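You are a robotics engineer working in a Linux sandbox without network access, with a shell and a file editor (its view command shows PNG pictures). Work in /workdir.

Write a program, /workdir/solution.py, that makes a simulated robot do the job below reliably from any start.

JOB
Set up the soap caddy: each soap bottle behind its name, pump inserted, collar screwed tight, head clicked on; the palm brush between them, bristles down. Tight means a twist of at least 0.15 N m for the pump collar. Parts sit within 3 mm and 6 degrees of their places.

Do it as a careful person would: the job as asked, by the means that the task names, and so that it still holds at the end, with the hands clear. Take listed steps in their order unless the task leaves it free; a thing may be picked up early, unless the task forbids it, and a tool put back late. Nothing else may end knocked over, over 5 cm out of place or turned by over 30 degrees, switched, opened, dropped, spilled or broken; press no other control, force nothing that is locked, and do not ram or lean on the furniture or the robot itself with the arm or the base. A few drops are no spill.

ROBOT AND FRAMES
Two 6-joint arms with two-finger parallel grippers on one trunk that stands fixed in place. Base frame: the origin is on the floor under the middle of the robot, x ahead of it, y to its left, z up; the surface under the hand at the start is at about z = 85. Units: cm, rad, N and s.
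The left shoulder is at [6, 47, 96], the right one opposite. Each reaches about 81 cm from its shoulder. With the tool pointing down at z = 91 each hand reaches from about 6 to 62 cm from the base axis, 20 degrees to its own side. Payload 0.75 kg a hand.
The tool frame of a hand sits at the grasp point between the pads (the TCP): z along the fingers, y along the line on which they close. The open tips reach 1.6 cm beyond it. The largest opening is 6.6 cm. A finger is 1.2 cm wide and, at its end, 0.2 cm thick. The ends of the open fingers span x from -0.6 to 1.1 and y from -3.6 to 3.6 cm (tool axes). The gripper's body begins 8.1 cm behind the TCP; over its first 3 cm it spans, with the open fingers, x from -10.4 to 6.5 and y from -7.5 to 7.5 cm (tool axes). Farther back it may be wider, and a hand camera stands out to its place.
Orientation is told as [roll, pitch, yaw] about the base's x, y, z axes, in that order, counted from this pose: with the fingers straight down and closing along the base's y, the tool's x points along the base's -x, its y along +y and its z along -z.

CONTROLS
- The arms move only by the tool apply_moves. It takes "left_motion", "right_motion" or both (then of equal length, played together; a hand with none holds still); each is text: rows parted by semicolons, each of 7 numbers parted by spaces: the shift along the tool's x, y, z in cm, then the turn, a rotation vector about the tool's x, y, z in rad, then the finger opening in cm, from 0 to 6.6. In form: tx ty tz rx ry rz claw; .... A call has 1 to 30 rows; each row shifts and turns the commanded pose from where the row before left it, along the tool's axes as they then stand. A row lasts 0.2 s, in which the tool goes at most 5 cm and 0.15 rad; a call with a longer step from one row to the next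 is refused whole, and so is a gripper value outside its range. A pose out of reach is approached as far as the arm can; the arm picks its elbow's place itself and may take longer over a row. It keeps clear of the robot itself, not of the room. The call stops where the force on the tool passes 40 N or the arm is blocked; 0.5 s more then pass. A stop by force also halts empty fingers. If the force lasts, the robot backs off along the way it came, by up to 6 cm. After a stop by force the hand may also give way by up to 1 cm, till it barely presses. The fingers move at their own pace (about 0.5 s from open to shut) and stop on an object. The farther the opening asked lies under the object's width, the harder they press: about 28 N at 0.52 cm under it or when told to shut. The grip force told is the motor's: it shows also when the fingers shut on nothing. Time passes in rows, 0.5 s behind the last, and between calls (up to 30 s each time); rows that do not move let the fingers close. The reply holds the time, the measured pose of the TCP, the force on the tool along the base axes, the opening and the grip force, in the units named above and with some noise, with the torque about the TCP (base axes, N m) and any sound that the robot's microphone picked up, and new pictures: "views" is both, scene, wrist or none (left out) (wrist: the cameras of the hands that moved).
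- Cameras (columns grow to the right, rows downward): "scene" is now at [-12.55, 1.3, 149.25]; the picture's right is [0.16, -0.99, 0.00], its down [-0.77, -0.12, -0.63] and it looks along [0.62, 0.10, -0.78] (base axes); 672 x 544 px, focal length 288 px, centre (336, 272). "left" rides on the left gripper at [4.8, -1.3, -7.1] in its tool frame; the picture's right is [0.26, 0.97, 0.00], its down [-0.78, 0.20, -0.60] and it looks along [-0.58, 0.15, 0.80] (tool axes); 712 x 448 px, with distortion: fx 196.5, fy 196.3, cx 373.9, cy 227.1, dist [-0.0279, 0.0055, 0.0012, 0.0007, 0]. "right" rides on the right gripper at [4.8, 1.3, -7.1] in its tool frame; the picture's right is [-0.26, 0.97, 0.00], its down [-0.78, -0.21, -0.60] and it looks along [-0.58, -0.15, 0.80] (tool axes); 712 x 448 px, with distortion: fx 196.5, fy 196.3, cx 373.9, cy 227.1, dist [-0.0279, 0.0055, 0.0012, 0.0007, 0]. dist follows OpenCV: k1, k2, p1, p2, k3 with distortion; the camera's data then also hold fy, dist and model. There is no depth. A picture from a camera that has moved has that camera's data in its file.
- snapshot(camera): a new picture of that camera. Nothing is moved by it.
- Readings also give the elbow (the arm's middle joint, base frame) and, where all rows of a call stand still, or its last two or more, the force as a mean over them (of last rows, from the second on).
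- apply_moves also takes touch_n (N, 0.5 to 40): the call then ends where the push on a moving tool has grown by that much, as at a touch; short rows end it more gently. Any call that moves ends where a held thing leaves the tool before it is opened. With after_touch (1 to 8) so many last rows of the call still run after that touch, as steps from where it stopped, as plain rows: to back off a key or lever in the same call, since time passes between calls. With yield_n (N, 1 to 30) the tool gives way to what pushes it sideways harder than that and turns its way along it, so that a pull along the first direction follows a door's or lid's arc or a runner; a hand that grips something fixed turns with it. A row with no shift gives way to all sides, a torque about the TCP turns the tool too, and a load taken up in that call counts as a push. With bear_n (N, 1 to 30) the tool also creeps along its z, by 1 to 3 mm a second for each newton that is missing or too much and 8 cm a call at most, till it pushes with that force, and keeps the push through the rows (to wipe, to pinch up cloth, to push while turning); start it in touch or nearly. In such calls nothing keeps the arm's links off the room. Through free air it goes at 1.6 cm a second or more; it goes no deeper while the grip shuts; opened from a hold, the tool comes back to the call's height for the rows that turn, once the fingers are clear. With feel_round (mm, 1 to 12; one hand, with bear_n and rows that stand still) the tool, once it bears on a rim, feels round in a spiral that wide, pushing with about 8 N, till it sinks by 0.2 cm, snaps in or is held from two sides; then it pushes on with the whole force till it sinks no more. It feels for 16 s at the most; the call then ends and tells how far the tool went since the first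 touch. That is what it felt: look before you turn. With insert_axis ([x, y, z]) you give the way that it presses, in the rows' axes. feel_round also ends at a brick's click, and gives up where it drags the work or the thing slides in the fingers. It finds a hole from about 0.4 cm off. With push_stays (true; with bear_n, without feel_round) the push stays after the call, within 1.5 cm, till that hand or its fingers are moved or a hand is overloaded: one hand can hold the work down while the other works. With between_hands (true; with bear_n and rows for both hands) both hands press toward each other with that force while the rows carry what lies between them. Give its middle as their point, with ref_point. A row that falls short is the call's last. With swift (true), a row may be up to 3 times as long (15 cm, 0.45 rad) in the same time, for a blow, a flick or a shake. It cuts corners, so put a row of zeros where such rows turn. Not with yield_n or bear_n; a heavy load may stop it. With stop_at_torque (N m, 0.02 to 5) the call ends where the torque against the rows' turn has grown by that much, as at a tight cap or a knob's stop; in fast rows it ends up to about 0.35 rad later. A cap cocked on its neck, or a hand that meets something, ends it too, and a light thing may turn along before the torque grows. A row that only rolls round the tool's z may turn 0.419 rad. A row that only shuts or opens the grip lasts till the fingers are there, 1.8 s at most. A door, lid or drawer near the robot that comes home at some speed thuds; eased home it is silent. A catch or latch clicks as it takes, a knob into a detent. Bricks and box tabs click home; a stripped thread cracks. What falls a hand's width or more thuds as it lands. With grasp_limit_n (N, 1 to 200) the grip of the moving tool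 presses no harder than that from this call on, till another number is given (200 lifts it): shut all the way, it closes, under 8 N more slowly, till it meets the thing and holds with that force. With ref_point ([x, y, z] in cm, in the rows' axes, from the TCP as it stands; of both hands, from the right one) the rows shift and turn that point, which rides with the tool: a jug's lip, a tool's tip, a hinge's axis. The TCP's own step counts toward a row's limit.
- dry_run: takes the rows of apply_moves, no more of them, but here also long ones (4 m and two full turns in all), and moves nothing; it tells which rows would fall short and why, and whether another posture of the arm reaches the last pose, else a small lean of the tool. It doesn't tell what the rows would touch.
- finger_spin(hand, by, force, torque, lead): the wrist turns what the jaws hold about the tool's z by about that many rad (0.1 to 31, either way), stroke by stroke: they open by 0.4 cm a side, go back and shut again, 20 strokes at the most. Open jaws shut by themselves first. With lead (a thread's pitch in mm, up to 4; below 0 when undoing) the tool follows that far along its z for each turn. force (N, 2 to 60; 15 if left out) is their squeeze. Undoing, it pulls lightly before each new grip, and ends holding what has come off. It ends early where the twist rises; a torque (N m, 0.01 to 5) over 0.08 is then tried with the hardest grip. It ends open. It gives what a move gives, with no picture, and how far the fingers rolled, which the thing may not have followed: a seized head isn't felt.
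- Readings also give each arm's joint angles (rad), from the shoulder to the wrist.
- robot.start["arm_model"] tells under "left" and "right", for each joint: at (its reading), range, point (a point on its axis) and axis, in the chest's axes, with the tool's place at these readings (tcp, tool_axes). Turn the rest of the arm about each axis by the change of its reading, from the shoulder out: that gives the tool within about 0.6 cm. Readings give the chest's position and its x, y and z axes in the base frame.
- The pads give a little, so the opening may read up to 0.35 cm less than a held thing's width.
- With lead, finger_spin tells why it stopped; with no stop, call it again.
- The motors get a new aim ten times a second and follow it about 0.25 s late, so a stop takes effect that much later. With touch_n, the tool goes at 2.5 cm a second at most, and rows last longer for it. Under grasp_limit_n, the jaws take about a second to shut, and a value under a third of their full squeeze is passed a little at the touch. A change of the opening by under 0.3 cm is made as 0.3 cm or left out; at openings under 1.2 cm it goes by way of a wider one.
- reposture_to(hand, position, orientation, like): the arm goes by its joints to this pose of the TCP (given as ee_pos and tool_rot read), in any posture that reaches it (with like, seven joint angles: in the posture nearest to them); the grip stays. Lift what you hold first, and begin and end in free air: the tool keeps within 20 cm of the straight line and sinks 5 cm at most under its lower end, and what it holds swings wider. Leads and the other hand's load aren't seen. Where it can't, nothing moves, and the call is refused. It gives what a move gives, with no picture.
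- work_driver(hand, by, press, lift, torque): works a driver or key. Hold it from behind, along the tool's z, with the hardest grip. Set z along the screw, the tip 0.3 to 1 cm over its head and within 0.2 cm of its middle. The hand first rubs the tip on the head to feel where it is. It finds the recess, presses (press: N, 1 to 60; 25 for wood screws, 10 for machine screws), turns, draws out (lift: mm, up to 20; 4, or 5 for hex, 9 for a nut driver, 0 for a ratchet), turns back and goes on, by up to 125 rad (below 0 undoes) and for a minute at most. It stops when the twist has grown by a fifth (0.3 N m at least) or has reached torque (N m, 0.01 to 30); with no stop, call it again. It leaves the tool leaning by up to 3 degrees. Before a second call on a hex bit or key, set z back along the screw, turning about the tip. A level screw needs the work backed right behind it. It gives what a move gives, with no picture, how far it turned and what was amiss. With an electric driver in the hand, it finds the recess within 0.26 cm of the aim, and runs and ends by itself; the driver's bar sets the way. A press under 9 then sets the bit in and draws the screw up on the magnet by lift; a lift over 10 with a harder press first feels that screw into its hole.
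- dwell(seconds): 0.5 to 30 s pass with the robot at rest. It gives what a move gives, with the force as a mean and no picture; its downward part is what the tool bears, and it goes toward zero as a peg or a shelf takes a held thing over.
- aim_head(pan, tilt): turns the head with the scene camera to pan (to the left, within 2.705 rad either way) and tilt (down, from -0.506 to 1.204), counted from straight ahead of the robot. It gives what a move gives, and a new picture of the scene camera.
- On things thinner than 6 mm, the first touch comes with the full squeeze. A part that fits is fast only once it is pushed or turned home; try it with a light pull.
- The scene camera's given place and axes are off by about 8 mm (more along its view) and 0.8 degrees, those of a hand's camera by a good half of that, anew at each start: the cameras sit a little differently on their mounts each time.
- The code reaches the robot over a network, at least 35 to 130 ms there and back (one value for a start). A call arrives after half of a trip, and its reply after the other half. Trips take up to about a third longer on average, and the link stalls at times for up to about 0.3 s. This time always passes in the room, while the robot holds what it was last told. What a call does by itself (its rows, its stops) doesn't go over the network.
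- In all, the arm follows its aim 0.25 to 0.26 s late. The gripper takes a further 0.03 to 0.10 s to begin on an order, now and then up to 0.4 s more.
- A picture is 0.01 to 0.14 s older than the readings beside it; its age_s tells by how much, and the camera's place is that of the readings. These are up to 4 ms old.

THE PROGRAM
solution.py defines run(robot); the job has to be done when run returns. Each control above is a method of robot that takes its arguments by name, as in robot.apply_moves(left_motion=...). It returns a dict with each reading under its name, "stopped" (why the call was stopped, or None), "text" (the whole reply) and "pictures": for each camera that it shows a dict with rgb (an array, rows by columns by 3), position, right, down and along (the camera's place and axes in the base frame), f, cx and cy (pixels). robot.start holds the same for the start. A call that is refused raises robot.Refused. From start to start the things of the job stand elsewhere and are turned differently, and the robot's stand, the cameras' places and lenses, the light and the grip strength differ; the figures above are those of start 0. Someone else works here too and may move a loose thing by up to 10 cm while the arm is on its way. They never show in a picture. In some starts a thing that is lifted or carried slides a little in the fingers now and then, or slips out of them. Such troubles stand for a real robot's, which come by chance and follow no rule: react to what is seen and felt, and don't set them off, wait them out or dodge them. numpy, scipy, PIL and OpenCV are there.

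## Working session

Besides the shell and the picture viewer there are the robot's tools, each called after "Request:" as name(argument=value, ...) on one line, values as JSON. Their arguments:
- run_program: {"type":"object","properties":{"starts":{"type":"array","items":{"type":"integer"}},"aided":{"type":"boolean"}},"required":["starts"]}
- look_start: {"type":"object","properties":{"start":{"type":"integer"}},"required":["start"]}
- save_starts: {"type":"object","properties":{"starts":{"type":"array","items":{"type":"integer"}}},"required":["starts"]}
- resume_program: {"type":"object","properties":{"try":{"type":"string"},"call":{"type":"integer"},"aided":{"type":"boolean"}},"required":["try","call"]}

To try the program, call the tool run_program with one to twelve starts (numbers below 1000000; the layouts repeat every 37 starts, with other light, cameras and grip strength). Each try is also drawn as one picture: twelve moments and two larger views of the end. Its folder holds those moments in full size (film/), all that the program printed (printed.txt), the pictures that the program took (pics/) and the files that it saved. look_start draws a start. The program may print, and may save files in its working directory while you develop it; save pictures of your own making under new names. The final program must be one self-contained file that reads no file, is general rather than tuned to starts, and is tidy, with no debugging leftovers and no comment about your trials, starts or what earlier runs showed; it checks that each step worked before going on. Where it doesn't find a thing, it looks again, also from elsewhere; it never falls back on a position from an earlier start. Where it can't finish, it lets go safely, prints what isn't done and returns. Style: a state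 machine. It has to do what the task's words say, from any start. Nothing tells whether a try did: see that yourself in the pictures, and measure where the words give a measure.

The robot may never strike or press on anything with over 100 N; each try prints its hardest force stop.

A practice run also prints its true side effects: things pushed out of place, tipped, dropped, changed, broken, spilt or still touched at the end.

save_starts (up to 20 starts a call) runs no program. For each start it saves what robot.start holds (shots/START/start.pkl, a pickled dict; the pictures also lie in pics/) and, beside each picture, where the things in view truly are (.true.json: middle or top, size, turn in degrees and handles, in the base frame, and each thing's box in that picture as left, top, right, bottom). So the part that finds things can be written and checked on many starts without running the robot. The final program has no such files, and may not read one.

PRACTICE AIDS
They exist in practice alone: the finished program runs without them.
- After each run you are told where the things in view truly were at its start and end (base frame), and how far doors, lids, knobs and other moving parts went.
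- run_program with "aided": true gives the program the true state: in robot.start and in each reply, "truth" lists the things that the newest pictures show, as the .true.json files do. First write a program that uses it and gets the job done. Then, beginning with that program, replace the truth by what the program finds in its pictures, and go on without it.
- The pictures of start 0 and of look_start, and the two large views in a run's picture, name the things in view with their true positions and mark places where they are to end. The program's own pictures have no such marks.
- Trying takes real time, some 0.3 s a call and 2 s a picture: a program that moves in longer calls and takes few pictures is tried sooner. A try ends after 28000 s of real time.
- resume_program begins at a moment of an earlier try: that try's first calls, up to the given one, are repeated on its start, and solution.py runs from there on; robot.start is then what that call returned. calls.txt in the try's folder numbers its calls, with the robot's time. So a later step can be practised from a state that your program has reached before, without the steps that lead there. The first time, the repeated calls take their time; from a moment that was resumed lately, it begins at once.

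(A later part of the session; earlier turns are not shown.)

```bash
cd /workdir && cat src/d_calib.py src/e_plan.py
```

```text
# ---------------------------------------------------------------- calibration

ERROR_SPREAD = np.r_[[0.02, 0.015, 0.015, 0.04, 0.04, 0.04], [1.0] * 3, [0.4, 0.4, 0.7], [0.008] * 3]


def rough_match(view, caddy, spread):
    """Match the caddy's outline to edges by one turn of the camera. Returns points, edge pixels and normals."""
    slope = slope_of(view.tint(WHITE), 2.0) * view.free[..., None]
    outline = caddy.outline(view, step=0.6)
    normals, local = view.outline(*outline)[1], view.local(outline[0])
    angles, sight = np.arange(-spread, spread + 1e-6, 0.012), unit(view.local(caddy.middle()))
    swings = Rotation.from_rotvec([(a, b, 0) for a, b in product(angles, angles)]).as_matrix()
    pixels = view.pixels(local @ np.vstack([turn(roll * sight) @ swings for roll in np.linspace(-0.6, 0.6, 9) * spread]))
    falls = np.clip(-(sample(slope, pixels) * normals).sum(-1), -10, 60)
    best = np.argmax(falls.sum(1))
    good = falls[best] > 15
    return outline[0][good], pixels[best, good], normals[good]


def lock_on_caddy(view, caddy):
    """Turn and shift a view's camera till the caddy's outline lies on its edges. Returns the share that fits."""
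    origin, prior, matches, share = view.position, np.diag([2.0] * 3 + [100.0] * 3), rough_match(view, caddy, 0.04), 0.0
    for reach in (20, 5, 4, 3, 2, 2):
        misfit, gradient = misfit_of(view, *matches)
        jacobian = -np.c_[gradient, cross(matches[0] - view.position, gradient)]
        weighted = jacobian.T * robust_weights(misfit, reach / 3)
        step = -np.linalg.solve(weighted @ jacobian + prior, weighted @ misfit + prior @ np.r_[view.position - origin, 0, 0, 0])
        view.position, view.axes = view.position + step[:3], turn(step[3:]) @ view.axes
        matches, seen = match_edges(view, caddy.shape, caddy.outline(view), min(reach, 4), 18)
        share = (np.abs(misfit_of(view, *matches)[0]) < 1).sum() / max(seen, 70)
    return share


def error_jacobian(arm, joints, points, gradient):
    """How the misfit of points that stand in the room changes with the arm's errors."""
    (_, axes, pivots, hinges), camera = arm.true_chain(joints), arm.camera_pose(joints)[0]
    by_joints = np.stack([(cross(hinge, points - pivot) * gradient).sum(1) for pivot, hinge in zip(pivots, hinges)], 1)
    return -np.c_[by_joints, gradient, gradient @ axes, cross(points - camera, gradient) @ axes]


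def telling_postures(arm, postures, marks, count):
    """The postures whose views of the marks tell most about the arm's errors, in an order that keeps the ways short."""
    lessons = []
    for joints in postures:
        points = marks[in_view(arm, joints, marks)]
        sights = points - arm.camera_pose(joints)[0]
        across = (np.eye(3) - unit(sights)[:, :, None] * unit(sights)[:, None]) / np.linalg.norm(sights, axis=1)[:, None, None]
        jacobian = 100 * error_jacobian(arm, joints, np.repeat(points, 3, 0), across.reshape(-1, 3))
        lessons.append(jacobian.T @ jacobian / len(marks))
    lessons, known, chosen = np.array(lessons), np.diag(ERROR_SPREAD ** -2.0), []
    for _ in range(min(count, len(postures))):
        gains = np.linalg.slogdet(known + lessons)[1]
        gains[chosen] = -np.inf
        chosen.append(int(np.argmax(gains)))
        known = known + lessons[chosen[-1]]
    ordered = [max(chosen, key=lambda k: in_view(arm, postures[k], marks).sum())]
    while len(ordered) < len(chosen):
        ordered.append(min(set(chosen) - set(ordered), key=lambda k: np.abs(postures[k] - postures[ordered[-1]]).max()))
    return postures[ordered]


class Calibration:
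    """Finds both arms' errors and the caddy's place from hand-camera views of the caddy."""

    def __init__(self, arms, caddy, views):
        self.arms, self.caddy, self.first_caddy, self.views = arms, caddy, caddy.moved(), views
        # For each arm its errors and the bias of its camera's edges; then the caddy's shift and turn.
        self.state, self.spread = np.zeros(35), np.r_[ERROR_SPREAD, 0.3, ERROR_SPREAD, 0.3, 1.5, 1.5, 0.03]
        self.apply()

    def apply(self):
        self.arms[0].errors, self.arms[1].errors = self.state[:15], self.state[16:31]
        self.caddy.place(self.first_caddy.foot + np.r_[self.state[32:34], 0], about_z(self.state[34]) @ self.first_caddy.axes)
        for view in self.views:
            view.position, view.axes = view.arm.camera_pose(view.joints)

    def solve(self):
        """Match roughly, then ever more closely. Returns the views that agree in the end."""
        for spread in (0.2, 0.06):
            self.adjust([rough_match(view, self.caddy, spread) for view in self.views], (40, 20, 10, 5, 3))
        for reach in (8, 6, 4, 3, 2, 2, 2):
            matches = [match_edges(view, self.caddy.shape, self.caddy.outline(view), reach, 18)[0] for view in self.views]
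            shares = self.adjust(matches, (reach / 3,) * 2)
        return [view for view, share in zip(self.views, shares) if share > 0.75]

    def adjust(self, matches, scales):
        """Gauss-Newton steps over all views. Returns for each view the share of its edges that fit."""
        matches = [(self.caddy.local(points), edges, normals) for points, edges, normals in matches]
        for scale in scales:
            normal, pull, shares = np.diag(self.spread ** -2.0), self.state / self.spread ** 2, []
            for view, (points, edges, normals) in zip(self.views, matches):
                first, points = 16 * self.arms.index(view.arm), self.caddy.at(points)
                misfit, gradient = misfit_of(view, points, edges, normals)
                misfit, jacobian = misfit + self.state[first + 15], np.zeros((len(points), 35))
                jacobian[:, first:first + 16] = np.c_[error_jacobian(view.arm, view.joints, points, gradient), np.ones(len(points))]
                jacobian[:, 32:] = np.c_[gradient[:, :2], cross(points - self.caddy.foot, gradient)[:, 2]]
                weighted = jacobian.T * robust_weights(misfit, scale) * 2.0 / max(1.0, scale) ** 2
                normal, pull = normal + weighted @ jacobian, pull + weighted @ misfit
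                shares.append((np.abs(misfit) < 1).sum() / max(len(misfit), 40))
            self.state = self.state - np.linalg.solve(normal, pull)
            self.apply()
        return shares


# ---------------------------------------------------------------- planning

HAND_BOXES = np.array([[(-0.5, 0, -8.5), (3.5, 7.5, 1.2)], [(4.75, 0, -8.2), (1.75, 2.5, 1.3)],
                       [(-6.7, 0, -11.6), (3.7, 2.2, 1.9)], [(0, 0, -15), (3, 3, 5.3)]])
NEAR_LIMIT, FAR_LIMIT = 32.0, 69.0
BACK_OFF = 8.0
SPINS = np.radians(np.arange(-180, 180, 10))
LEANS = (0.0, 0.25, 0.45, 0.65, 0.85, 1.05, 1.25, 1.45, 1.65)
FALLEN_LEANS = [way * lean for lean in np.arange(0.25, 2.7, 0.2) for way in (1, -1)]


class Grip(NamedTuple):
    """Where and how the fingers take a part."""
    height: float   # of the gripped point on the part's axis
    pad: tuple      # where that point lies in the tool's axes
    width: float    # the opening read while the part is held
    opening: float  # the opening with which the fingers come and go
    lean: float     # the best angle between the tool and the part's axis; None to pinch the part's end faces

    def hold(self, lean):
        axes = leaning(0, lean) if self.lean else about(0, np.sign(lean) * np.pi / 2)
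        return Hold(self, self.height * UP - axes @ self.pad, axes)

    def leans(self, fallen):
        """The leans that are worth trying, each with its cost."""
        if not self.lean:
            return [(0.0, 1), (0.0, -1)]
        return [(1.5 * abs(abs(lean) - self.lean), lean) for lean in (FALLEN_LEANS if fallen else LEANS)]


class Hold(NamedTuple):
    """The pose of the TCP, and the direction of the held thing's top, in the axes of that thing or of its spot."""
    grip: Grip
    point: np.ndarray
    axes: np.ndarray
    top: np.ndarray = UP

    def spun(self, angles):
        return Hold(self.grip, *(about_z(angles) @ part for part in self[1:]))

    def tipped(self, angle):
        """The axes of the held thing when it is tipped about the line on which the fingers close."""
        return turn(-angle * np.sign(self.axes[2, 0]) * self.axes[:, 1])

    def laid(self, axes, shape):
        """The hold as seen from a spot on which the thing rests with these axes."""
        origin = np.r_[axes[:2, 2] * shape.height / 2, (shape.skin @ axes[2]).min()]
        return Hold(self.grip, axes @ self.point - origin, axes @ self.axes, axes[:, 2])

    def tool_on(self, thing):
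        return thing.at(self.point), thing.axes @ self.axes

    def thing_at(self, point, axes):
        return point - axes @ self.axes.T @ self.point, axes @ self.axes.T


BOTTLE_GRIP = Grip(7.8, (0.35, 0, 0.2), 5.0, OPEN, 0.55)
BRACE_GRIP = BOTTLE_GRIP._replace(height=7.3)
COLLAR_GRIP = Grip(1.25, (0.3, 0, 0.8), 3.3, 5.0, 0.35)
FALLEN_BOTTLE_GRIPS = [Grip(height, (0.35, 0, 0.4), 5.0, OPEN, 1.05) for height in (7.0, 4.5, 2.0)] + [
    Grip(10.8, (0.3, 0, 0.6), 2.5, 4.2, 1.05)]
# The first grip of a part is the one with which it can be seated.
GRIPS = {
    "dish bottle": [BOTTLE_GRIP],
    "hand bottle": [BOTTLE_GRIP],
    "insert": [Grip(10.9, (0.3, 0, 0.7), 0.8, 3.2, 0.5)],
    "collar": [COLLAR_GRIP],
    "head": [Grip(1.4, (0.3, 0, 0.7), 2.3, 4.2, 0.35)],
    "brush": [Grip(6.1, (0.3, 0, 0.5), 3.1, 5.0, 0.8)],
    "fallen dish bottle": FALLEN_BOTTLE_GRIPS,
    "fallen hand bottle": FALLEN_BOTTLE_GRIPS,
    "fallen insert": [Grip(10.6, (0.3, 0, 0.9), 0.9, 2.6, 1.05), Grip(7.0, (0.3, 0, 0.9), 1.3, 2.8, 1.55),
                      Grip(3.5, (0.3, 0, 1.2), 0.6, 2.2, 1.55)],
    "fallen collar": [Grip(0.9, (0.3, 0, 0.9), 3.3, 4.8, 0.85), Grip(0.9, (0.3, 0, 1.2), 1.7, 3.2, None)],
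    # A fallen head is turned over between the tip of its spout and its back.
    "fallen head": [Grip(1.55, (0.3, side, 0.9), 4.6, 6.2, 0.85) for side in (1.2, -1.2)] + [Grip(1.1, (0.3, 0, 0.9), 2.1, 3.6, None)],
    "fallen brush": [Grip(6.1, (0.3, 0, 0.6), 3.1, 4.8, 1.05), Grip(2.8, (0.3, 0, 0.5), 4.3, 6.0, 1.25)],
}
# How far a part sinks once it has begun to enter its seat.
DEPTH = {"dish bottle": 2.2, "hand bottle": 2.2, "insert": 8.5, "collar": 4.2, "head": 1.3, "brush": 2.2}


class Approach(NamedTuple):
    """A way to a thing: the arm, its hold before the spin about the thing's axis, and the way back."""
    cost: float
    arm: Arm
    hold: Hold
    spin: float
    away: np.ndarray

    def spun_hold(self):
        return self.hold.spun(self.spin)

    def tool_on(self, thing, back=0.0):
        point, axes = self.spun_hold().tool_on(thing)
        return point + back * self.away, axes


def finger_points(opening):
    sections = [section for near, far, count in zip(FINGER, FINGER[1:], (4, 2, 1, 1, 2))
                for section in np.linspace(near, far, count, endpoint=False)]
    corners = np.array([finger_corners(section, opening, side) for section in sections for side in (-1, 1)])
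    return np.concatenate([corners, (corners[:, :2] + corners[:, 2:]) / 2], 1).reshape(-1, 3)


def arm_cloud(arm, joints, opening, load=NOTHING):
    """Points on the hand, its load and the forearm, and the room that each of them needs."""
    fingers, body = finger_points(opening), np.vstack([box_points(middle, half, 3.0) for middle, half in HAND_BOXES])
    point, axes, pivots, _ = arm.true_chain(joints)
    hand = point[..., None, :] + np.vstack([fingers, body, load]) @ inverse(axes)
    forearm = np.linspace(pivots[..., 3, :], pivots[..., 2, :], 8, axis=-2)
    return np.concatenate([hand, forearm], -2), np.repeat([0.15, 0.7, 0.3, 4.5], [len(fingers), len(body), len(load), 8])


def clearance(arm, joints, opening, obstacles, load=NOTHING, partner=None):
    """Spare room, up to 2 cm, between an arm and the counter, the obstacles and the other arm."""
    cloud, needs = arm_cloud(arm, joints, opening, load)
    distances = np.minimum(cloud[..., 2] - COUNTER + 0.6 * (needs < 0.2), needs + 2)
    for thing in obstacles:
        distances = np.minimum(distances, thing.distance(cloud, needs + 2))
    other, other_needs = partner or arm_cloud(arm.partner, arm.partner.joints, arm.partner.gap)
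    near = ((cloud > other.min(0) - 12) & (cloud < other.max(0) + 12)).all(-1)
    gaps, nearest = cKDTree(other).query(cloud[near])
    distances[near] = np.minimum(distances[near], gaps - 1.8 * other_needs[nearest] - 0.2)
    return (distances - needs).min(-1)


def crowding(room):
    return np.where(room > 0, 3 * ramp(room, 1.2, 0) ** 2, np.inf)


def path_strain(arm, paths):
    """The worst strain along each path; infinite where the wrist would have to flip."""
    smooth = (np.abs(np.diff(paths, axis=-2)).max((-1, -2)) < 0.9) & (np.ptp(np.sign(paths[..., 4]), axis=-1) == 0)
    return np.where(smooth, arm.strain(paths).max(-1), np.inf)


def in_view(arm, joints, points):
    """Which of the points the hand's camera would see past the fingers and their load."""
    position, axes = arm.camera_pose(joints)
    local = (points - position[..., None, :]) @ axes
    return (sample(arm.lens.free, arm.lens.pixels(local)) > 0.99) & (local[..., 2] > 3)


def plan_approach(arm, thing, hold, obstacles, rise, picking):
    """The best way for a hand to come to a thing, or leave it, while the thing can rise straight up."""
    (points, axes), grip = hold.spun(SPINS).tool_on(thing), hold.grip
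    best = Approach(np.inf, arm, hold, 0.0, UP)
    for aways in (-axes[..., 2], np.tile(UP, (len(SPINS), 1))):
        shifts = np.stack([BACK_OFF * aways, 0.4 * BACK_OFF * aways, 0 * aways] + [0 * aways + k * rise * UP for k in (0.5, 1)], 1)
        paths = arm.solve(points[:, None] + shifts, np.repeat(axes[:, None], 5, 1))
        costs = path_strain(arm, paths) + 0.6 * np.abs(paths[:, 2, 3]) + 0.3 * (paths[:, 2, 5] / np.pi) ** 2
        # What is laid down is easier to take again with its top toward the robot.
        costs += 5 * ramp(hold.spun(SPINS).top[:, 0], 0.0, 0.8)
        if picking:
            position, camera = arm.camera_pose(paths[:, :2])
            sight = np.einsum("nki,nkij->nkj", thing.on_axis(grip.height) - position, camera)
            costs += 3 * ramp((sight[..., 1] / sight[..., 2]).min(1), -0.7, -1.0)
            shut = finger_points(grip.width + 1.2) @ inverse(axes) + points[:, None]
            costs += 3 * ramp(thing.distance(shut, 1.0).min(1), 0.2, -0.2)
        if picking and thing.kind == "head" and grip.lean:
            spout = axes[..., 1] @ thing.axes[:, 0]
            costs += crowding(30 * (-spout * np.sign(grip.pad[1]) - 0.96) if grip.pad[1] else 2 * (0.7 - np.abs(spout)))
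        hopeful = np.flatnonzero(costs < min(best.cost, 50))
        if len(hopeful):
            room = clearance(arm, paths[hopeful], grip.opening, obstacles).min(1)
            if picking:
                room = np.minimum(room, 3 * clearance(arm, paths[hopeful, :3], grip.opening, thing.family()).min(1))
            costs = costs[hopeful] + crowding(room)
            if costs.min() < best.cost:
                k = hopeful[np.argmin(costs)]
                best = Approach(float(costs.min()), arm, hold, SPINS[k], aways[k])
    return best


def plan_picks(arms, part, grips, obstacles, rise):
    """For each hand and hold, the hold's cost and a function that works out the best approach to the part."""
    holds = sorted(((cost, grip.hold(lean)) for grip in grips for cost, lean in grip.leans(part.fallen)), key=lambda entry: entry[0])
    return [(cost, cache(partial(plan_approach, arm, part, hold, obstacles, rise, True))) for cost, hold in holds for arm in arms]


def plan_transfer(picks, goal, obstacles, rise, lay=lambda hold: hold):
    """The best of the picks that also lets the same hand put the part at the goal, laid there in a given way."""
    best = Approach(np.inf, None, None, 0.0, UP)
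    for cost, pick in picks:
        if cost < best.cost:
            cost += pick().cost
        if cost < best.cost:
            cost += plan_approach(pick().arm, goal, lay(pick().spun_hold()), obstacles, rise, False).cost
        if cost < best.cost:
            best = pick()._replace(cost=cost)
    return best


def plan_route(arm, goal, obstacles, load=NOTHING):
    """A joint path to the goal, by way of raised postures where the straight one is crowded."""
    def detours(joints):
        point, axes = arm.pose(joints)
        inward = unit((arm.shoulder - point) * [1, 1, 0])
        shifts = np.array([up * UP + back * inward for up, back in ((5, 0), (10, 0), (6, 7), (16, 0), (13, 10), (22, 14))])
        if len(load):
            shifts[:, 0] = np.maximum(shifts[:, 0], min(0, NEAR_LIMIT - point[0]))
        postures = arm.postures(point + shifts, np.tile(axes, (len(shifts), 1, 1)), joints)
        return [joints] + [posture for posture in postures if np.isfinite(arm.strain(posture))]

    routes = [np.array([arm.joints, first, second, goal]) for first, second in product(detours(arm.joints), detours(goal))]
    routes.sort(key=lambda route: np.linalg.norm(np.diff(arm.pose(route)[0], axis=0), axis=1).sum())
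    best, best_room = None, -np.inf
    for route in routes:
        path = np.vstack([arm.sweep(a, b) for a, b in zip(route, route[1:]) if np.any(a != b)] or [goal])
        steps = np.vstack([arm.joints, path])
        steps = np.insert(steps, range(1, len(steps)), (steps[1:] + steps[:-1]) / 2, axis=0)
        points, room = arm.pose(steps)[0], clearance(arm, steps, max(arm.gap, arm.opening), obstacles, load)
        room = np.minimum(room, max(FAR_LIMIT, points[0, 0], points[-1, 0]) + 2 - points[:, 0])
        needed = np.min([room[end] + 0.25 * np.linalg.norm(points - points[end], axis=1) for end in (0, -1)], 0)
        spare = (room - np.minimum(needed, 1.9)).min()
        if spare > best_room:
            best, best_room = path, spare
        if spare > -0.2:
            break
    if best_room < -1.2 or clearance(arm, goal, arm.opening, obstacles, load) < -0.6:
        arm.mishaps.append(goal)
        raise Setback("there is no clear route")
    return best


def plan_views_near(arm, point, axes, marks, obstacles, load):
    """Two postures near a pose from which the camera best fixes the place of the marks."""
    ahead = unit(cross(axes[:, 1], UP))
    frame = np.array([ahead, cross(UP, ahead), UP])
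    tilts = (0.0, 0.3) if len(load) else (0.0, 0.35, 0.7)
    grid = np.array(list(product((3, 0, -4, -8, -13), (-7, -3.5, 0, 3.5, 7), (0, 3, 7, 11), tilts)))
    tilted = Rotation.from_rotvec(grid[:, 3:] * frame[1]).as_matrix() @ axes
    postures = arm.postures(point + grid[:, :3] @ frame, tilted)
    shares = in_view(arm, postures, marks).mean(-1)
    usable = (arm.strain(postures) < 4) & (shares > 0.3)
    if len(load):
        usable &= arm.pose(postures)[0][:, 0] > min(NEAR_LIMIT, point[0] - 1)
    usable[usable] = clearance(arm, postures[usable], arm.gap, obstacles, load) > 0.8
    if not usable.any():
        raise Setback("the seat cannot be seen from nearby")
    postures, shares, offsets = postures[usable], shares[usable], np.linalg.norm(grid[usable] * [1, 1, 1, 15], axis=1)
    sights = marks.mean(0) - arm.camera_pose(postures)[0]
    across = np.eye(3) - unit(sights)[:, :, None] * unit(sights)[:, None]
    knowledge = across * (shares ** 2 / np.maximum((sights ** 2).sum(1), 100))[:, None, None]
    doubt = np.linalg.inv(knowledge[:, None] + knowledge + np.diag([1e-5, 1e-5, 4e-4]))
    burdens = 0.025 * offsets + 0.06 * arm.strain(postures)
    costs = np.sqrt(doubt[..., 0, 0] + doubt[..., 1, 1]) * (1 + burdens[:, None] + burdens)
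    pair = sorted(set(np.unravel_index(np.argmin(costs), costs.shape)), key=lambda k: -offsets[k])
    return postures[pair]


def lookouts(arm, marks, obstacles, floor, seed=0):
    """Random postures above a floor from which the camera sees most of the marks, and how much of them."""
    random, count = np.random.default_rng(seed), 6000
    points = marks.mean(0) * [1, 1, 0] + random.uniform([-24, -18, floor], [16, 18, floor + 9], (count, 3))
    axes = leaning(arm.heading_to(points) + random.uniform(-0.8, 0.8, count), random.uniform(0, 1.1, count),
                   random.choice([0, 1, 2], count) * random.uniform(-1.6, 1.6, count))
    postures = arm.postures(points, axes)
    postures = postures[(arm.strain(postures) < 1.0) & (points[:, 0] > 20) & (np.abs(postures[:, 3]) < 1.3)]
    shares = in_view(arm, postures, marks).mean(-1)
    ample = np.flatnonzero(shares > 0.8 * shares.max(initial=0))[:400]
    postures, shares = postures[ample], shares[ample]
    cloud, needs = arm_cloud(arm, postures, OPEN)
    safe = (cloud[..., 2] - needs > floor - 3).all(1) & (cloud[..., 0] < FAR_LIMIT + 2).all(1) & (shares > 0)
    safe &= clearance(arm, postures, OPEN, obstacles) > 1.9
    return postures[safe], shares[safe]


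def spread_out(arm, postures, spot, count):
    """Of the postures, the one that looks most steeply at a spot, and others that see it from far apart."""
    sights = unit(arm.camera_pose(postures)[0] - spot)
    chosen = [np.argmax(sights[:, 2])]
    while len(chosen) < count:
        chosen.append(np.argmin((sights @ sights[chosen].T).max(1) + (sights[:, 2] < 0.7)))
    return postures[np.unique(chosen)]


def lookout_behind(arm, marks, outward, obstacles):
    """A posture from which the camera sees marks on a face that is turned away from the robot, or None."""
    random, count = np.random.default_rng(0), 4000
    cameras = marks.mean(0) + np.outer(random.uniform(5, 15, count), outward) + random.uniform([0, -9, 14], [0, 9, 22], (count, 3))
    axes = leaning(arm.heading_to(cameras) + random.uniform(-0.7, 0.7, count), random.uniform(0, 1.1, count),
                   random.uniform(-3.0, 3.0, count))
    postures = arm.postures(cameras - axes @ arm.mount()[0], axes)
    merit = in_view(arm, postures, marks).mean(-1) * (unit(cameras - marks.mean(0)) @ outward) * (arm.strain(postures) < 2)
    for k in np.argsort(-merit)[:300]:
        cloud, needs = arm_cloud(arm, postures[k], OPEN)
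        low, far = (cloud[:, 2] - needs).min() < COUNTER + 11, cloud[:, 0].max() > FAR_LIMIT + 1
        if merit[k] > 0.15 and not low and not far and clearance(arm, postures[k], OPEN, obstacles) > 1.9:
            return postures[k]
    return None


class Twist(NamedTuple):
    """How one hand holds a bottle while the other turns its collar, from a first spin to a last."""
    cost: float
    brace: Approach
    turner: Approach
    last_spin: float


def plan_strokes(arm, collar, obstacles, partner):
    """The best approach for turning a collar clockwise beside the other hand, and the spin at which a stroke ends."""
    opening, best = COLLAR_GRIP.opening, (Approach(np.inf, arm, None, 0.0, UP), 0.0)
    spins = arm.heading_to(collar.foot) + np.radians(np.arange(100, -101, -5))
    for lean in (0.0, 0.3, 0.55, 0.8, 1.0, 1.2):
        hold = COLLAR_GRIP.hold(lean)
        points, axes = hold.spun(spins).tool_on(collar)
        postures = arm.postures(points, axes)
        costs = arm.strain(postures) + np.where(np.abs(postures[:, 3]) < 1.45, 0, np.inf)
        hopeful = costs < 3.5
        room = clearance(arm, postures[hopeful], opening, obstacles, partner=partner)
        costs[hopeful], costs[~hopeful] = costs[hopeful] + crowding(room), np.inf
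        jumps = np.abs(np.diff(postures, axis=0)).max(1) > 0.3
        for first in np.flatnonzero(np.isfinite(costs)):
            spans = range(first + 6, min(first + 33, len(spins)))
            cost, last = min(((costs[first:k + 1].max() + 45 / (k - first) + 0.5 * lean, k)
                              for k in spans if not jumps[first:k].any()), default=(np.inf, 0))
            if cost < best[0].cost:
                away = -axes[first, :, 2]
                ways = arm.solve(points[first] + np.outer([0, 3, 6], away), np.tile(axes[first], (3, 1, 1)), postures[first])
                if np.isfinite(path_strain(arm, ways)) and clearance(arm, ways, opening, obstacles, partner=partner).min() > 0:
                    best = Approach(cost, arm, hold, spins[first], away), spins[last]
    return best


def plan_twist(arms, bottle, collar, obstacles):
    """The best way for one hand to hold a bottle from the side while the other screws its collar on."""
    best, upright = Twist(np.inf, None, None, 0.0), Thing(bottle.kind, bottle.foot)
    bare = [thing for thing in obstacles if thing.kind != "collar" or thing not in bottle.family()]
    for arm, lean in product(arms, (1.1, 1.25, 1.4)):
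        hold, options = BRACE_GRIP.hold(lean), []
        spins = arm.heading_to(bottle.foot) + np.radians(np.arange(-70, 71, 14))
        for spin, point, axes in zip(spins, *hold.spun(spins).tool_on(upright)):
            path = arm.solve(point - np.outer([7, 3.5, 0], axes[:, 2]), np.tile(axes, (3, 1, 1)))
            cost = 0.6 * float(path_strain(arm, path))
            if cost < best.cost:
                cost += float(crowding(clearance(arm, path, OPEN, [t for t in obstacles if t is not bottle]).min()))
                options.append((Approach(cost, arm, hold, spin, -axes[:, 2]), path[-1]))
        for brace, posture in sorted(options, key=lambda option: option[0].cost)[:4]:
            if brace.cost + 1.4 < best.cost:
                partner = arm_cloud(arm, posture, BRACE_GRIP.width)
                turner, last_spin = plan_strokes(arm.partner, collar, bare, partner)
                if brace.cost + turner.cost < best.cost:
                    best = Twist(brace.cost + turner.cost, brace, turner, last_spin)
    return best
```

```bash
cd /workdir && cat src/f_scene.py
```

```text
# ---------------------------------------------------------------- what is on the counter

STOCK = {"caddy": 1, "stand": 1, "dish bottle": 1, "hand bottle": 1, "brush": 1, "collar": 2, "head": 2, "insert": 2,
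         "scrubber": 1}
WORK_MIDDLE, WORK_EXTENT = np.array([51.5, 8.0, COUNTER]), (24.5, 53.0)
UPRIGHT_YAWS = {"caddy": range(40, 141, 5), "stand": range(0, 180, 10), "head": range(0, 360, 20),
                "scrubber": range(0, 180, 10)}
LEAST_SCORE = {"caddy": 0.6, "stand": 0.45, "dish bottle": 0.45, "hand bottle": 0.35, "brush": 0.35,
               "collar": 0.6, "head": 0.62, "insert": 0.55, "scrubber": 0.4}
# The ways in which a part comes to rest when it falls: how far it is tipped, and how it is rolled about its axis.
RESTING = {"dish bottle": [(0, 0), (90, 0)], "hand bottle": [(0, 0), (90, 0)], "brush": [(0, 0), (95, 0)],
           "insert": [(84, 0), (105, 0), (66, 0)], "collar": [(0, 0), (90, 0), (180, 0)],
           "head": [(0, 0), (90, 77), (90, -77), (180, 0)]}
STAND_HOLES = [(-2.8, 0, 0.9), (2.8, 0, 0.9)]
ANYHOW = (0.6, 0.6, 0.3, 0.06, 0.06, 0.15)
ON_COUNTER = (0.8, 0.8, 0.08, 0, 0, 0.15)
IN_SEAT = (0.25, 0.25, 0.08, 0.004, 0.004, 0)
GOOD_SHARE = 0.42


def upright_poses(kind, spot):
    return [Thing(kind, spot, about_z(np.radians(yaw))) for yaw in UPRIGHT_YAWS.get(kind, [0])]


def resting_poses(kind, spot):
    """For each way of resting, the poses in which a fallen thing may lie over a spot."""
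    for tip, roll in np.radians(RESTING[kind]):
        yaws = np.radians(range(0, 360, 12)) if np.sin(tip) > 0.1 or kind == "head" else [0.0]
        poses = [Thing(kind, spot, about_z(yaw) @ about_y(tip) @ about_z(roll), True) for yaw in yaws]
        yield [pose.moved(np.r_[(spot - pose.middle())[:2], spot[2] - pose.at(pose.shape.skin)[:, 2].min()]) for pose in poses]


class Scene:
    """The things that rest on the counter, what they carry, the thing in a hand, and parts that have to be sought."""

    def __init__(self):
        self.loose, self.held, self.missing = [], None, []

    def things(self, without=None):
        left_out = without.family() if without else []
        return [thing for root in self.loose for thing in root.family() if thing not in left_out]

    def all_of(self, kind):
        roots = self.loose + self.missing + ([self.held] if self.held else [])
        return [thing for root in roots for thing in root.family() if thing.kind == kind]

    def one(self, kind):
        return next(iter(self.all_of(kind)), None)

    def lineage(self, thing):
        """The things that carry a thing, from the counter up, and the thing itself."""
        return [carrier for carrier in self.things() if thing in carrier.family()]

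    def remove(self, thing):
        carriers = self.lineage(thing)
        (carriers[-2].carries if len(carriers) > 1 else self.loose).remove(thing)

    def lose(self, part):
        """Note that a part has to be sought, starting from where it was last."""
        if part is self.held:
            self.held = None
        else:
            self.remove(part)
        self.missing.append(part)

    def regain(self, part, pose, seats):
        """Note where a missing part is; it may be in one of the seats."""
        part.place(pose.foot, pose.axes)
        part.fallen = part.tilt() > 0.2
        if not part.fallen:
            part.straighten(part.foot)
        carriers = [carrier for carrier, seat in seats if norm(part.foot - seat) < 1.0 and not part.fallen]
        (carriers[0].carries if carriers else self.loose).append(part)
        self.missing.remove(part)

    def others(self, thing):
        return [other for other in self.things() if other is not thing]

    def match(self, thing, view, radius):
        """Search round a thing's place. Returns the best score, the pose there, and how much of it should show."""
        wide = radius > 5
        free = uncovered(view, self.things(thing) if wide else self.others(thing))
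        expected = (sample(free, view.project(thing.outline(view)[0])) > 0.5).mean()
        if thing.kind == "head":
            turns = np.radians(range(-180, 180, 20))
        elif len(thing.shape.boxes) or thing.tilt() > 0.5:
            turns = np.radians(range(-48, 49, 6) if wide else range(-12, 13, 4))
        else:
            turns = [0.0]
        found = search(view, free, [thing.moved(rotation=about_z(angle)) for angle in turns], (radius, radius))
        return (*(found[0] if found else (0.0, thing)), expected)

    def discover(self, kind, view, spot, extent):
        """Add the things of a kind that stand upright in a view and are not known yet. Inserts come with their stand."""
        missing = STOCK[kind] - len(self.all_of(kind))
        if missing <= 0 or kind == "insert":
            return
        found = [thing for score, thing in search(view, uncovered(view, self.things()), upright_poses(kind, spot), extent)
                 if score > LEAST_SCORE[kind] and self.plausible(thing)]
        self.loose += found[:missing]
        if found and kind == "stand":
            found[0].carries = [Thing("insert", foot) for foot in found[0].at(STAND_HOLES)[:STOCK["insert"] - len(self.all_of("insert"))]]

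    def plausible(self, thing):
        skin = thing.at(thing.shape.skin)
        return all(other.distance(skin, 0.0).min() > -0.9 for other in self.things(thing))

    def take_stock(self, view):
        """Bring the known things up to date from a wide view, and add those that are missing."""
        for thing in sorted(self.loose, key=lambda thing: list(STOCK).index(thing.kind)):
            score, _, expected = self.match(thing, view, 1.6)
            if not thing.fallen and expected > 0.3 and score < 0.75 * expected * LEAST_SCORE[thing.kind]:
                score, pose, _ = self.match(thing, view, 12.0)
                if score > LEAST_SCORE[thing.kind] * (0.7 if thing.carries else 1.0):
                    thing.place(pose.foot, pose.axes)
                elif expected > 0.8 and not thing.carries and thing.kind != "caddy":
                    self.loose.remove(thing)
        for kind in STOCK:
            self.discover(kind, view, WORK_MIDDLE, WORK_EXTENT)

    def guesses(self, kind, view, spot, extent):
        """Scored poses in which a part may have come to rest round a spot, the best three for each way of resting."""
        free = uncovered(view, self.things())
        return [found for trials in resting_poses(kind, spot) for found in search(view, free, trials, extent)[:3]]

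    def identify(self, part, views, spot, extent, seats):
        """The pose of a missing part round a spot, or in one of the seats, that the views bear out best, and how well."""
        others = self.things()
        poses = [pose for view in views for _, pose in self.guesses(part.kind, view, spot, (extent, extent))]
        poses.sort(key=lambda pose: -support(pose, views, others))
        poses = [fit(pose, views, others, ANYHOW)[1] for pose in poses[:12]]
        poses += [fit(pose.moved(rotation=turn(np.pi * pose.axes[:, 0])), views, others, ANYHOW)[1] for pose in poses[:4]]
        poses = [pose for pose in poses if self.plausible(pose)]
        poses += [fit(pose, views, others, IN_SEAT)[1] for seat in seats for pose in upright_poses(part.kind, seat)]
        return max(((support(pose, views, others) + 0.03 * pose.axes[:, 2] @ part.axes[:, 2], pose) for pose in poses),
                   key=lambda result: result[0], default=(0.0, part))

    def refine(self, thing, view):
        """Mend a thing's place a little by one more close view."""
        share, pose = fit(thing, [view], self.others(thing), (0.08, 0.08, 0.02, 0, 0, 0.002), reaches=(5, 3, 2, 2))
        if share > GOOD_SHARE:
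            thing.place(pose.foot, pose.axes)

    def locate(self, thing, views):
        """Fit a thing, and those that carry it, to close views. Returns whether it is there."""
        root, *carried = self.lineage(thing)
        share, pose = fit(root, views, self.others(root), ON_COUNTER, reaches=(8, 5, 4, 3, 2, 2))
        for radius, enough in ((2.5, 0.7), (12.0, GOOD_SHARE)):
            if share < enough:
                score, start, expected = self.match(root, views[-1], radius)
                if score > 0.2 and (expected > 0.3 or root is thing):
                    recent = views if norm(start.foot - root.foot) < 2.5 else views[-1:]
                    other_share, other_pose = fit(start, recent, self.things(root), ON_COUNTER)
                    if other_share > max(share + 0.08, GOOD_SHARE):
                        share, pose = other_share, other_pose
        for member, inner in zip([root] + carried, carried + [None]):
            if share > GOOD_SHARE * 0.8:
                member.place(pose.foot, pose.axes)
            if inner:
                share, pose = fit(inner, views, self.others(inner), IN_SEAT)
        return share > GOOD_SHARE * 0.8

    def free_spots(self, view, room, near):
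        """Places on the counter with bare room around them: first those that are roomy and near a point, well apart."""
        spots = np.array(list(product(np.arange(35, 52, 2.5), np.arange(-30, 41, 2.5), [COUNTER])))
        discs = spots[:, None] + np.vstack([circle(0, radius, np.linspace(0, 6.2, 20)) for radius in (0.8, 2.2, 3.6, 5)])
        rooms = cKDTree(np.vstack([thing.at(thing.shape.skin)[:, :2] for thing in self.things()])).query(spots[:, :2])[0]
        bare, chosen = (sample(view.colour, view.project(discs)).max((1, 2)) < 105) & (rooms > room), []
        for spot in spots[bare][np.argsort((np.linalg.norm(spots[:, :2] - near, axis=1) - 2 * np.minimum(rooms, 11))[bare])]:
            if all(norm(spot - other) > 4 for other in chosen):
                chosen.append(spot)
        return chosen


HOLE_SPACING = 7.5
NAMES_READ = 0.12


def name_evidence(view, caddy, others):
    """Above zero if the green name shows at the caddy's +x end or the orange one at its -x end, below if swapped."""
    eye, evidence = caddy.local(view.position), 0.0
    face, ratio = np.sign(eye[1]) * 3.5, np.log((view.colour[..., 0] + 4) / (view.colour[..., 1] + 4))
    free = uncovered(view, [other for other in others if norm(other.middle() - view.position) < norm(caddy.foot - view.position) + 5])
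    for end in (1, -1):
        patch = view.project(caddy.at([[end * x, face, z] for x in np.arange(4.0, 10.6, 0.1) for z in np.linspace(1.0, 2.0, 5)]))
        lettered, seen = np.repeat(np.abs(np.arange(4.0, 10.6, 0.1) - HOLE_SPACING) < 2.1, 5), sample(free, patch) > 0.99
        facing = unit(eye - [end * HOLE_SPACING, face, 1.5])[1] * np.sign(face)
        if facing > 0.25 and seen[lettered].mean() > 0.6 and seen[~lettered].mean() > 0.3:
            tinge = sample(ratio, patch)[seen & lettered].mean() - np.median(sample(ratio, patch)[seen & ~lettered])
            evidence -= end * np.sign(tinge) * np.clip(abs(tinge) - 0.03, 0, 0.15)
    return evidence
```

```bash
cd /workdir && sed -n 1,340p src/g_job.py
```

```text
# ---------------------------------------------------------------- the job

CADDY_FLOOR = 0.8
# How high the foot of a seated part lies over the foot of the insert or bottle that takes it.
SEAT_HEIGHT = {"insert": 3.1, "collar": 7.9, "head": 10.8}
THREAD_TRAVEL, THREAD_TURN = 0.6, 4 * np.pi
CLICK_TRAVEL = 0.45
GIVE = 0.9
TWIST_WANTED = 0.28
MOST_SETBACKS = 8
STANDING, LYING = (0.0, 0.2), (1.57, 1.8)
WITHIN_REACH = np.array([39.0, 0.0])
HOPEFUL, CONVINCING = 0.3, 0.4


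class State(Enum):
    FIND_CADDY = auto()
    CALIBRATE = auto()
    READ_NAMES = auto()
    SURVEY = auto()
    CHOOSE = auto()
    SEEK = auto()
    PLAN = auto()
    PICK = auto()
    CARRY = auto()
    SEAT = auto()
    LET_GO = auto()
    BRACE = auto()
    SCREW = auto()
    CLICK = auto()
    RECOVER = auto()
    FINISH = auto()
    DONE = auto()


class Step(NamedTuple):
    action: str
    kind: str
    bottle: str = ""

    def __str__(self):
        return f"{self.action} the {self.kind}" + (f" of the {self.bottle}" if self.bottle not in ("", self.kind) else "")


class Job:
    """The state machine. Each state has a method of its name, which returns the next state."""

    def __init__(self, robot):
        self.robot, self.scene = robot, Scene()
        self.arms = left, right = Arm(robot, "left"), Arm(robot, "right")
        left.partner, right.partner = right, left
        self.head_camera = self.overview = None
        self.holes, self.steps, self.step, self.setbacks = {}, [], None, Counter()
        # The part in transfer and how it is held; if it is not bound for its seat, its spot and its axes there.
        self.part = self.spot = self.way = self.hold = self.twist = None
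        self.attitude, self.hold_share = np.eye(3), 0.0

    def run(self, state=State.FIND_CADDY):
        while state is not State.DONE:
            try:
                state = getattr(self, state.name.lower())()
            except (Setback, self.robot.Refused) as setback:
                print(f"Setback in {state.name}: {setback}")
                self.setbacks[self.step] += 1
                state = State.FINISH if self.setbacks[self.step] > MOST_SETBACKS + 4 else State.RECOVER

    # Knowledge

    def base_of(self, step):
        """The thing that takes the step's part, if it is ready for it."""
        if step.kind not in SEAT_HEIGHT:
            return self.scene.one("caddy")
        bottle = self.scene.one(step.bottle)
        return bottle and bottle.part(step.bottle if step.kind == "insert" else "insert")

    def seated(self, step):
        base = self.base_of(step)
        return base and base.part(step.kind)

    def is_done(self, step):
        part = self.seated(step)
        return bool(part) and (step.action == "seat" or part.fast)

    def seat_of(self, step):
        base = self.base_of(step)
        if step.kind in SEAT_HEIGHT:
            return base.on_axis(SEAT_HEIGHT[step.kind])
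        return base.at([self.holes[step.kind], 0, CADDY_FLOOR])

    def goal(self):
        """The part, upright where it is to be put."""
        return Thing(self.part.kind, self.seat_of(self.step) if self.spot is None else self.spot)

    def free_seats(self, kind):
        """The empty places that take a part of a kind, each with the thing that they are in."""
        seats = [(self.base_of(step), self.seat_of(step)) for step in self.steps
                 if step[:2] == ("seat", kind) and self.base_of(step) in self.scene.things() and not self.seated(step)]
        for stand in self.scene.all_of("stand") if kind == "insert" else ():
            seats += [(stand, hole) for hole in stand.at(STAND_HOLES) if all(norm(hole - other.foot) > 2 for other in stand.carries)]
        return seats

    def final_hold(self):
        return self.hold.laid(self.attitude, self.part.shape)

    def entry_depth(self):
        return DEPTH[self.part.kind] if self.spot is None else 0.0

    def rise_of(self, part):
        return DEPTH[part.kind] + 1.5 if part not in self.scene.loose else 3.0

    # Motion

    def load_of(self, arm):
        """Points on what the hand carries, in its own axes."""
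        if not self.scene.held or arm is not self.way.arm:
            return NOTHING
        point, axes = self.hold.tool_on(self.scene.held)
        return (np.vstack([thing.at(thing.shape.skin) for thing in self.scene.held.family()]) - point) @ axes

    def go(self, arm, posture):
        with suppress(Shortfall):
            return arm.travel(plan_route(arm, posture, self.scene.things(), self.load_of(arm)))
        arm.travel(plan_route(arm, posture, self.scene.things(), self.load_of(arm)))

    def park(self, arm):
        """Take an empty hand out of the way."""
        point = np.array([33.0, 42.0 * arm.side, 116.0])
        if norm(arm.pose()[0] - point) > 3 and not len(self.load_of(arm)):
            self.go(arm, arm.postures(point, leaning(arm.heading_to(point), 0.3)))

    def back_away(self, arm, away, distance=6.0):
        point, axes = arm.pose()
        arm.follow(arm.line(point + distance * away, axes, step=1.5))

    def lower(self, arm, point, axes):
        """Lower the tool in short steps till something holds it up. Returns how far above the point that is."""
        arm.anchor()
        level = arm.pose()[0][2]
        while level > point[2] - GIVE and arm.pose()[0][2] - level < GIVE:
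            level = max(level - 0.7, point[2] - GIVE - 0.01)
            arm.follow(arm.line(np.r_[point[:2], level], axes, arm.goal, 0.35), rest=1, touching=True)
        return arm.pose()[0][2] - point[2]

    def press(self, arm, pushes):
        """Bear down harder and harder till a snap is heard."""
        for push in pushes:
            if "snap" not in arm.heard:
                point, axes = arm.pose()
                arm.follow(arm.line(point, axes, arm.goal).repeat(2, 0), rest=2, touching=True, push=push)
        return "snap" in arm.heard

    # Seeing

    def head_view(self):
        view = View(self.robot.snapshot(camera="scene")["pictures"]["scene"])
        view.position, view.axes = self.head_camera or (view.position, view.axes)
        for arm in self.arms:
            cloud, needs = arm_cloud(arm, arm.joints, arm.gap, self.load_of(arm))
            view.free[view.cover(cloud[needs < 1], 3) | view.cover(cloud[needs > 1], 20)] = 0
        return view

    def look(self, arm):
        """A hand's view; what the hand holds is checked in it and then struck from it."""
        view = arm.look()
        if len(self.load_of(arm)):
            self.check_hold(arm, view)
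            view.free = uncovered(view, self.scene.held.family())
        return view

    def check_hold(self, arm, view):
        """Make sure that the part is still in the hand, and find its new pose if it has slid."""
        part, (point, axes) = self.scene.held, arm.pose()
        if arm.gap < SHUT:
            raise Setback(f"the {part.kind} is no longer in the hand")
        part.place(*self.hold.thing_at(point, axes))
        pivot, riders = self.hold.grip.height, part.family()[1:]
        share, _ = fit(part, [view], riders, (0.02, 0.02, 0.02, 0.003, 0.003, 0.003), axes, pivot, (3, 2))
        if share < 0.8 * self.hold_share:
            starts = [part.moved(-sunk * UP, turn(swing * axes[:, 1]), pivot)
                      for sunk, swing in product((0.0, 0.4, 0.9), (0.0, -0.15, 0.15))]
            best, pose = max((fit(start, [view], (), (0.25, 0.03, 0.25, 0.005, 0.1, 0.005), axes, pivot, (9, 6, 4, 3, 2))
                              for start in starts), key=lambda result: result[0])
            if best > share + 0.12:
                part.place(pose.foot, pose.axes)
                self.hold, self.hold_share = Hold(self.hold.grip, part.local(point), part.axes.T @ axes), best

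    def watch(self, arm, thing, point, axes):
        """Fix a thing's place from two postures near a pose. Returns the views, or None if it is not there."""
        skin, views = thing.shape.skin, []
        marks = thing.at(skin[(skin[:, 2] > thing.shape.height - 3.4) | thing.fallen])
        for posture in plan_views_near(arm, point, axes, marks, self.scene.things(), self.load_of(arm)):
            self.go(arm, posture)
            views.append(self.look(arm))
            before = thing.middle()
            found = self.scene.locate(thing, views)
            if found and norm(thing.middle() - before) > 2.5:
                return views[-1:]
        return views if found else None

    # States: getting ready

    def find_caddy(self):
        for arm in self.arms:
            arm.opening = OPEN
            self.park(arm)
        for spot in ((45, 8), (50, 25), (50, -10)):
            offset = np.r_[spot, COUNTER] - self.robot.start["pictures"]["scene"]["position"]
            reply = self.robot.aim_head(pan=float(np.arctan2(offset[1], offset[0])), tilt=float(np.arcsin(-unit(offset)[2])))
            self.scene, self.head_camera = Scene(), None
            self.scene.take_stock(View(reply["pictures"]["scene"]))
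            if self.scene.one("caddy"):
                return State.CALIBRATE
        raise Setback("the caddy is not in sight")

    def calibrate(self):
        caddy = self.scene.one("caddy")
        marks, views = caddy.at(box_points(*caddy.shape.boxes[0], 4.0)), []
        for arm in self.arms:
            postures, _ = lookouts(arm, marks, self.scene.things(), COUNTER + 19, self.setbacks[None])
            for posture in telling_postures(arm, postures, marks, 9):
                self.go(arm, posture)
                views.append(arm.look())
            self.park(arm)
        self.name_views = Calibration(self.arms, caddy, views).solve()
        if min(sum(view.arm is arm for view in self.name_views) for arm in self.arms) < 7:
            for arm in self.arms:
                arm.errors = np.zeros(15)
            raise Setback("the views of the caddy do not agree")
        view = self.head_view()
        if lock_on_caddy(view, caddy) < 0.5:
            raise Setback("the caddy is not where the hands saw it")
        self.head_camera = view.position, view.axes
        self.scene.loose = [caddy]
        self.scene.take_stock(view)
        return State.READ_NAMES

    def read_names(self):
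        caddy = self.scene.one("caddy")
        votes = [name_evidence(view, caddy, self.scene.others(caddy)) for view in self.name_views]
        far_side = np.sign(caddy.axes[0, 1]) * 3.5
        for arm, end in product(self.arms, (HOLE_SPACING, -HOLE_SPACING)):
            if abs(np.sum(votes)) < NAMES_READ:
                marks = caddy.at([[end + x, far_side, 1.5] for x in np.linspace(-2.5, 2.5, 9)])
                posture = lookout_behind(arm, marks, np.sign(far_side) * caddy.axes[:, 1], self.scene.things())
                if posture is not None:
                    self.park(arm.partner)
                    self.go(arm, posture)
                    view = arm.look()
                    self.scene.locate(caddy, [view])
                    votes.append(name_evidence(view, caddy, self.scene.others(caddy)))
        if abs(np.sum(votes)) < NAMES_READ:
            raise Setback("the names on the caddy cannot be read")
        dish_end = np.sign(np.sum(votes)) * HOLE_SPACING
        self.holes = {"dish bottle": dish_end, "hand bottle": -dish_end, "brush": 0.0}
        bottles = sorted(("dish bottle", "hand bottle"), key=lambda kind: -caddy.at([self.holes[kind], 0, 0])[1])
        for bottle in bottles:
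            self.steps += [Step("seat", bottle, bottle), Step("seat", "insert", bottle),
                           Step("seat", "collar", bottle), Step("tighten", "collar", bottle)]
        self.steps += [Step(action, "head", bottle) for bottle in bottles for action in ("seat", "click")]
        self.steps.append(Step("seat", "brush"))
        return State.SURVEY

    def survey(self):
        for arm in self.arms:
            self.park(arm)
        self.overview = self.head_view()
        self.scene.take_stock(self.overview)
        return State.CARRY if self.scene.held else State.CHOOSE

    # States: deciding

    def open_steps(self):
        """The steps that can be taken, in order. A bottle that was taken out for its collar waits for that."""
        blocked = set()
        for step in self.steps:
            bottle = self.scene.one(step.bottle)
            waits = (step.kind == step.bottle and bottle and bottle.set_aside
                     and not any(self.given_up(other) for other in self.steps if other.bottle == step.bottle)
                     and not self.is_done(Step("tighten", "collar", step.bottle)))
            if self.is_done(step) or waits:
                continue
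            if self.given_up(step) or (step.bottle in blocked and step.kind != step.bottle):
                blocked.add(step.bottle)
            else:
                yield step

    def given_up(self, step):
        return self.setbacks[step] >= MOST_SETBACKS

    def choose(self):
        self.step = next(self.open_steps(), None)
        if self.step is None:
            return State.FINISH
        if self.scene.missing:
            return State.SEEK
        if self.step.action == "click":
            return State.CLICK
        if self.step.kind == "collar":
            bottle = self.scene.one(self.step.bottle)
            collar = Thing("collar", self.seat_of(self.step) - THREAD_TRAVEL * UP)
            self.twist = plan_twist(self.arms, bottle, collar, self.scene.things())
            if self.twist.cost > 10.5 and not bottle.set_aside:
                return self.set_aside(bottle)
            if self.step.action == "tighten":
                return State.BRACE
        return State.PLAN

    def spare_parts(self):
        return [part for part in self.scene.all_of(self.step.kind) if self.scene.lineage(part)[0].kind in (part.kind, "stand")]

    def plan(self):
        parts = [part for part in self.spare_parts() if part.fallen] or self.spare_parts()
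        if not parts:
            self.scene.missing.append(Thing(self.step.kind, WORK_MIDDLE))
            return State.SEEK
        if parts[0].fallen and self.step.kind != "insert":
            return self.turn_over(parts[0])
        way, part = min(((self.way_to_seat(part, self.scene.things(part), self.rise_of(part)), part) for part in parts),
                        key=lambda entry: entry[0].cost + 0.02 * norm(entry[1].foot - self.seat_of(self.step)))
        if way.cost < 9:
            return self.begin(part, way)
        if part.fallen:
            return self.turn_over(part)
        return self.set_aside(self.scene.one(self.step.bottle) if part.kind == "insert" else part)

    def begin(self, part, way, spot=None, attitude=np.eye(3)):
        self.part, self.way, self.spot, self.attitude = part, way, spot, attitude
        return State.PICK

    def way_to_seat(self, part, obstacles, rise):
        picks = plan_picks(self.arms, part, part.entry_in(GRIPS)[:1], obstacles, rise)
        return plan_transfer(picks, Thing(part.kind, self.seat_of(self.step)), obstacles, DEPTH[part.kind] + 1.5)

    def set_aside(self, part):
        """Plan to put a part on a free spot from which the step can be done."""
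        obstacles, best = self.scene.things(part), (np.inf, None, None)
        picks = plan_picks(self.arms, part, GRIPS[part.kind], obstacles, self.rise_of(part))
        for spot in self.scene.free_spots(self.overview, 6.5, WITHIN_REACH)[:14]:
```

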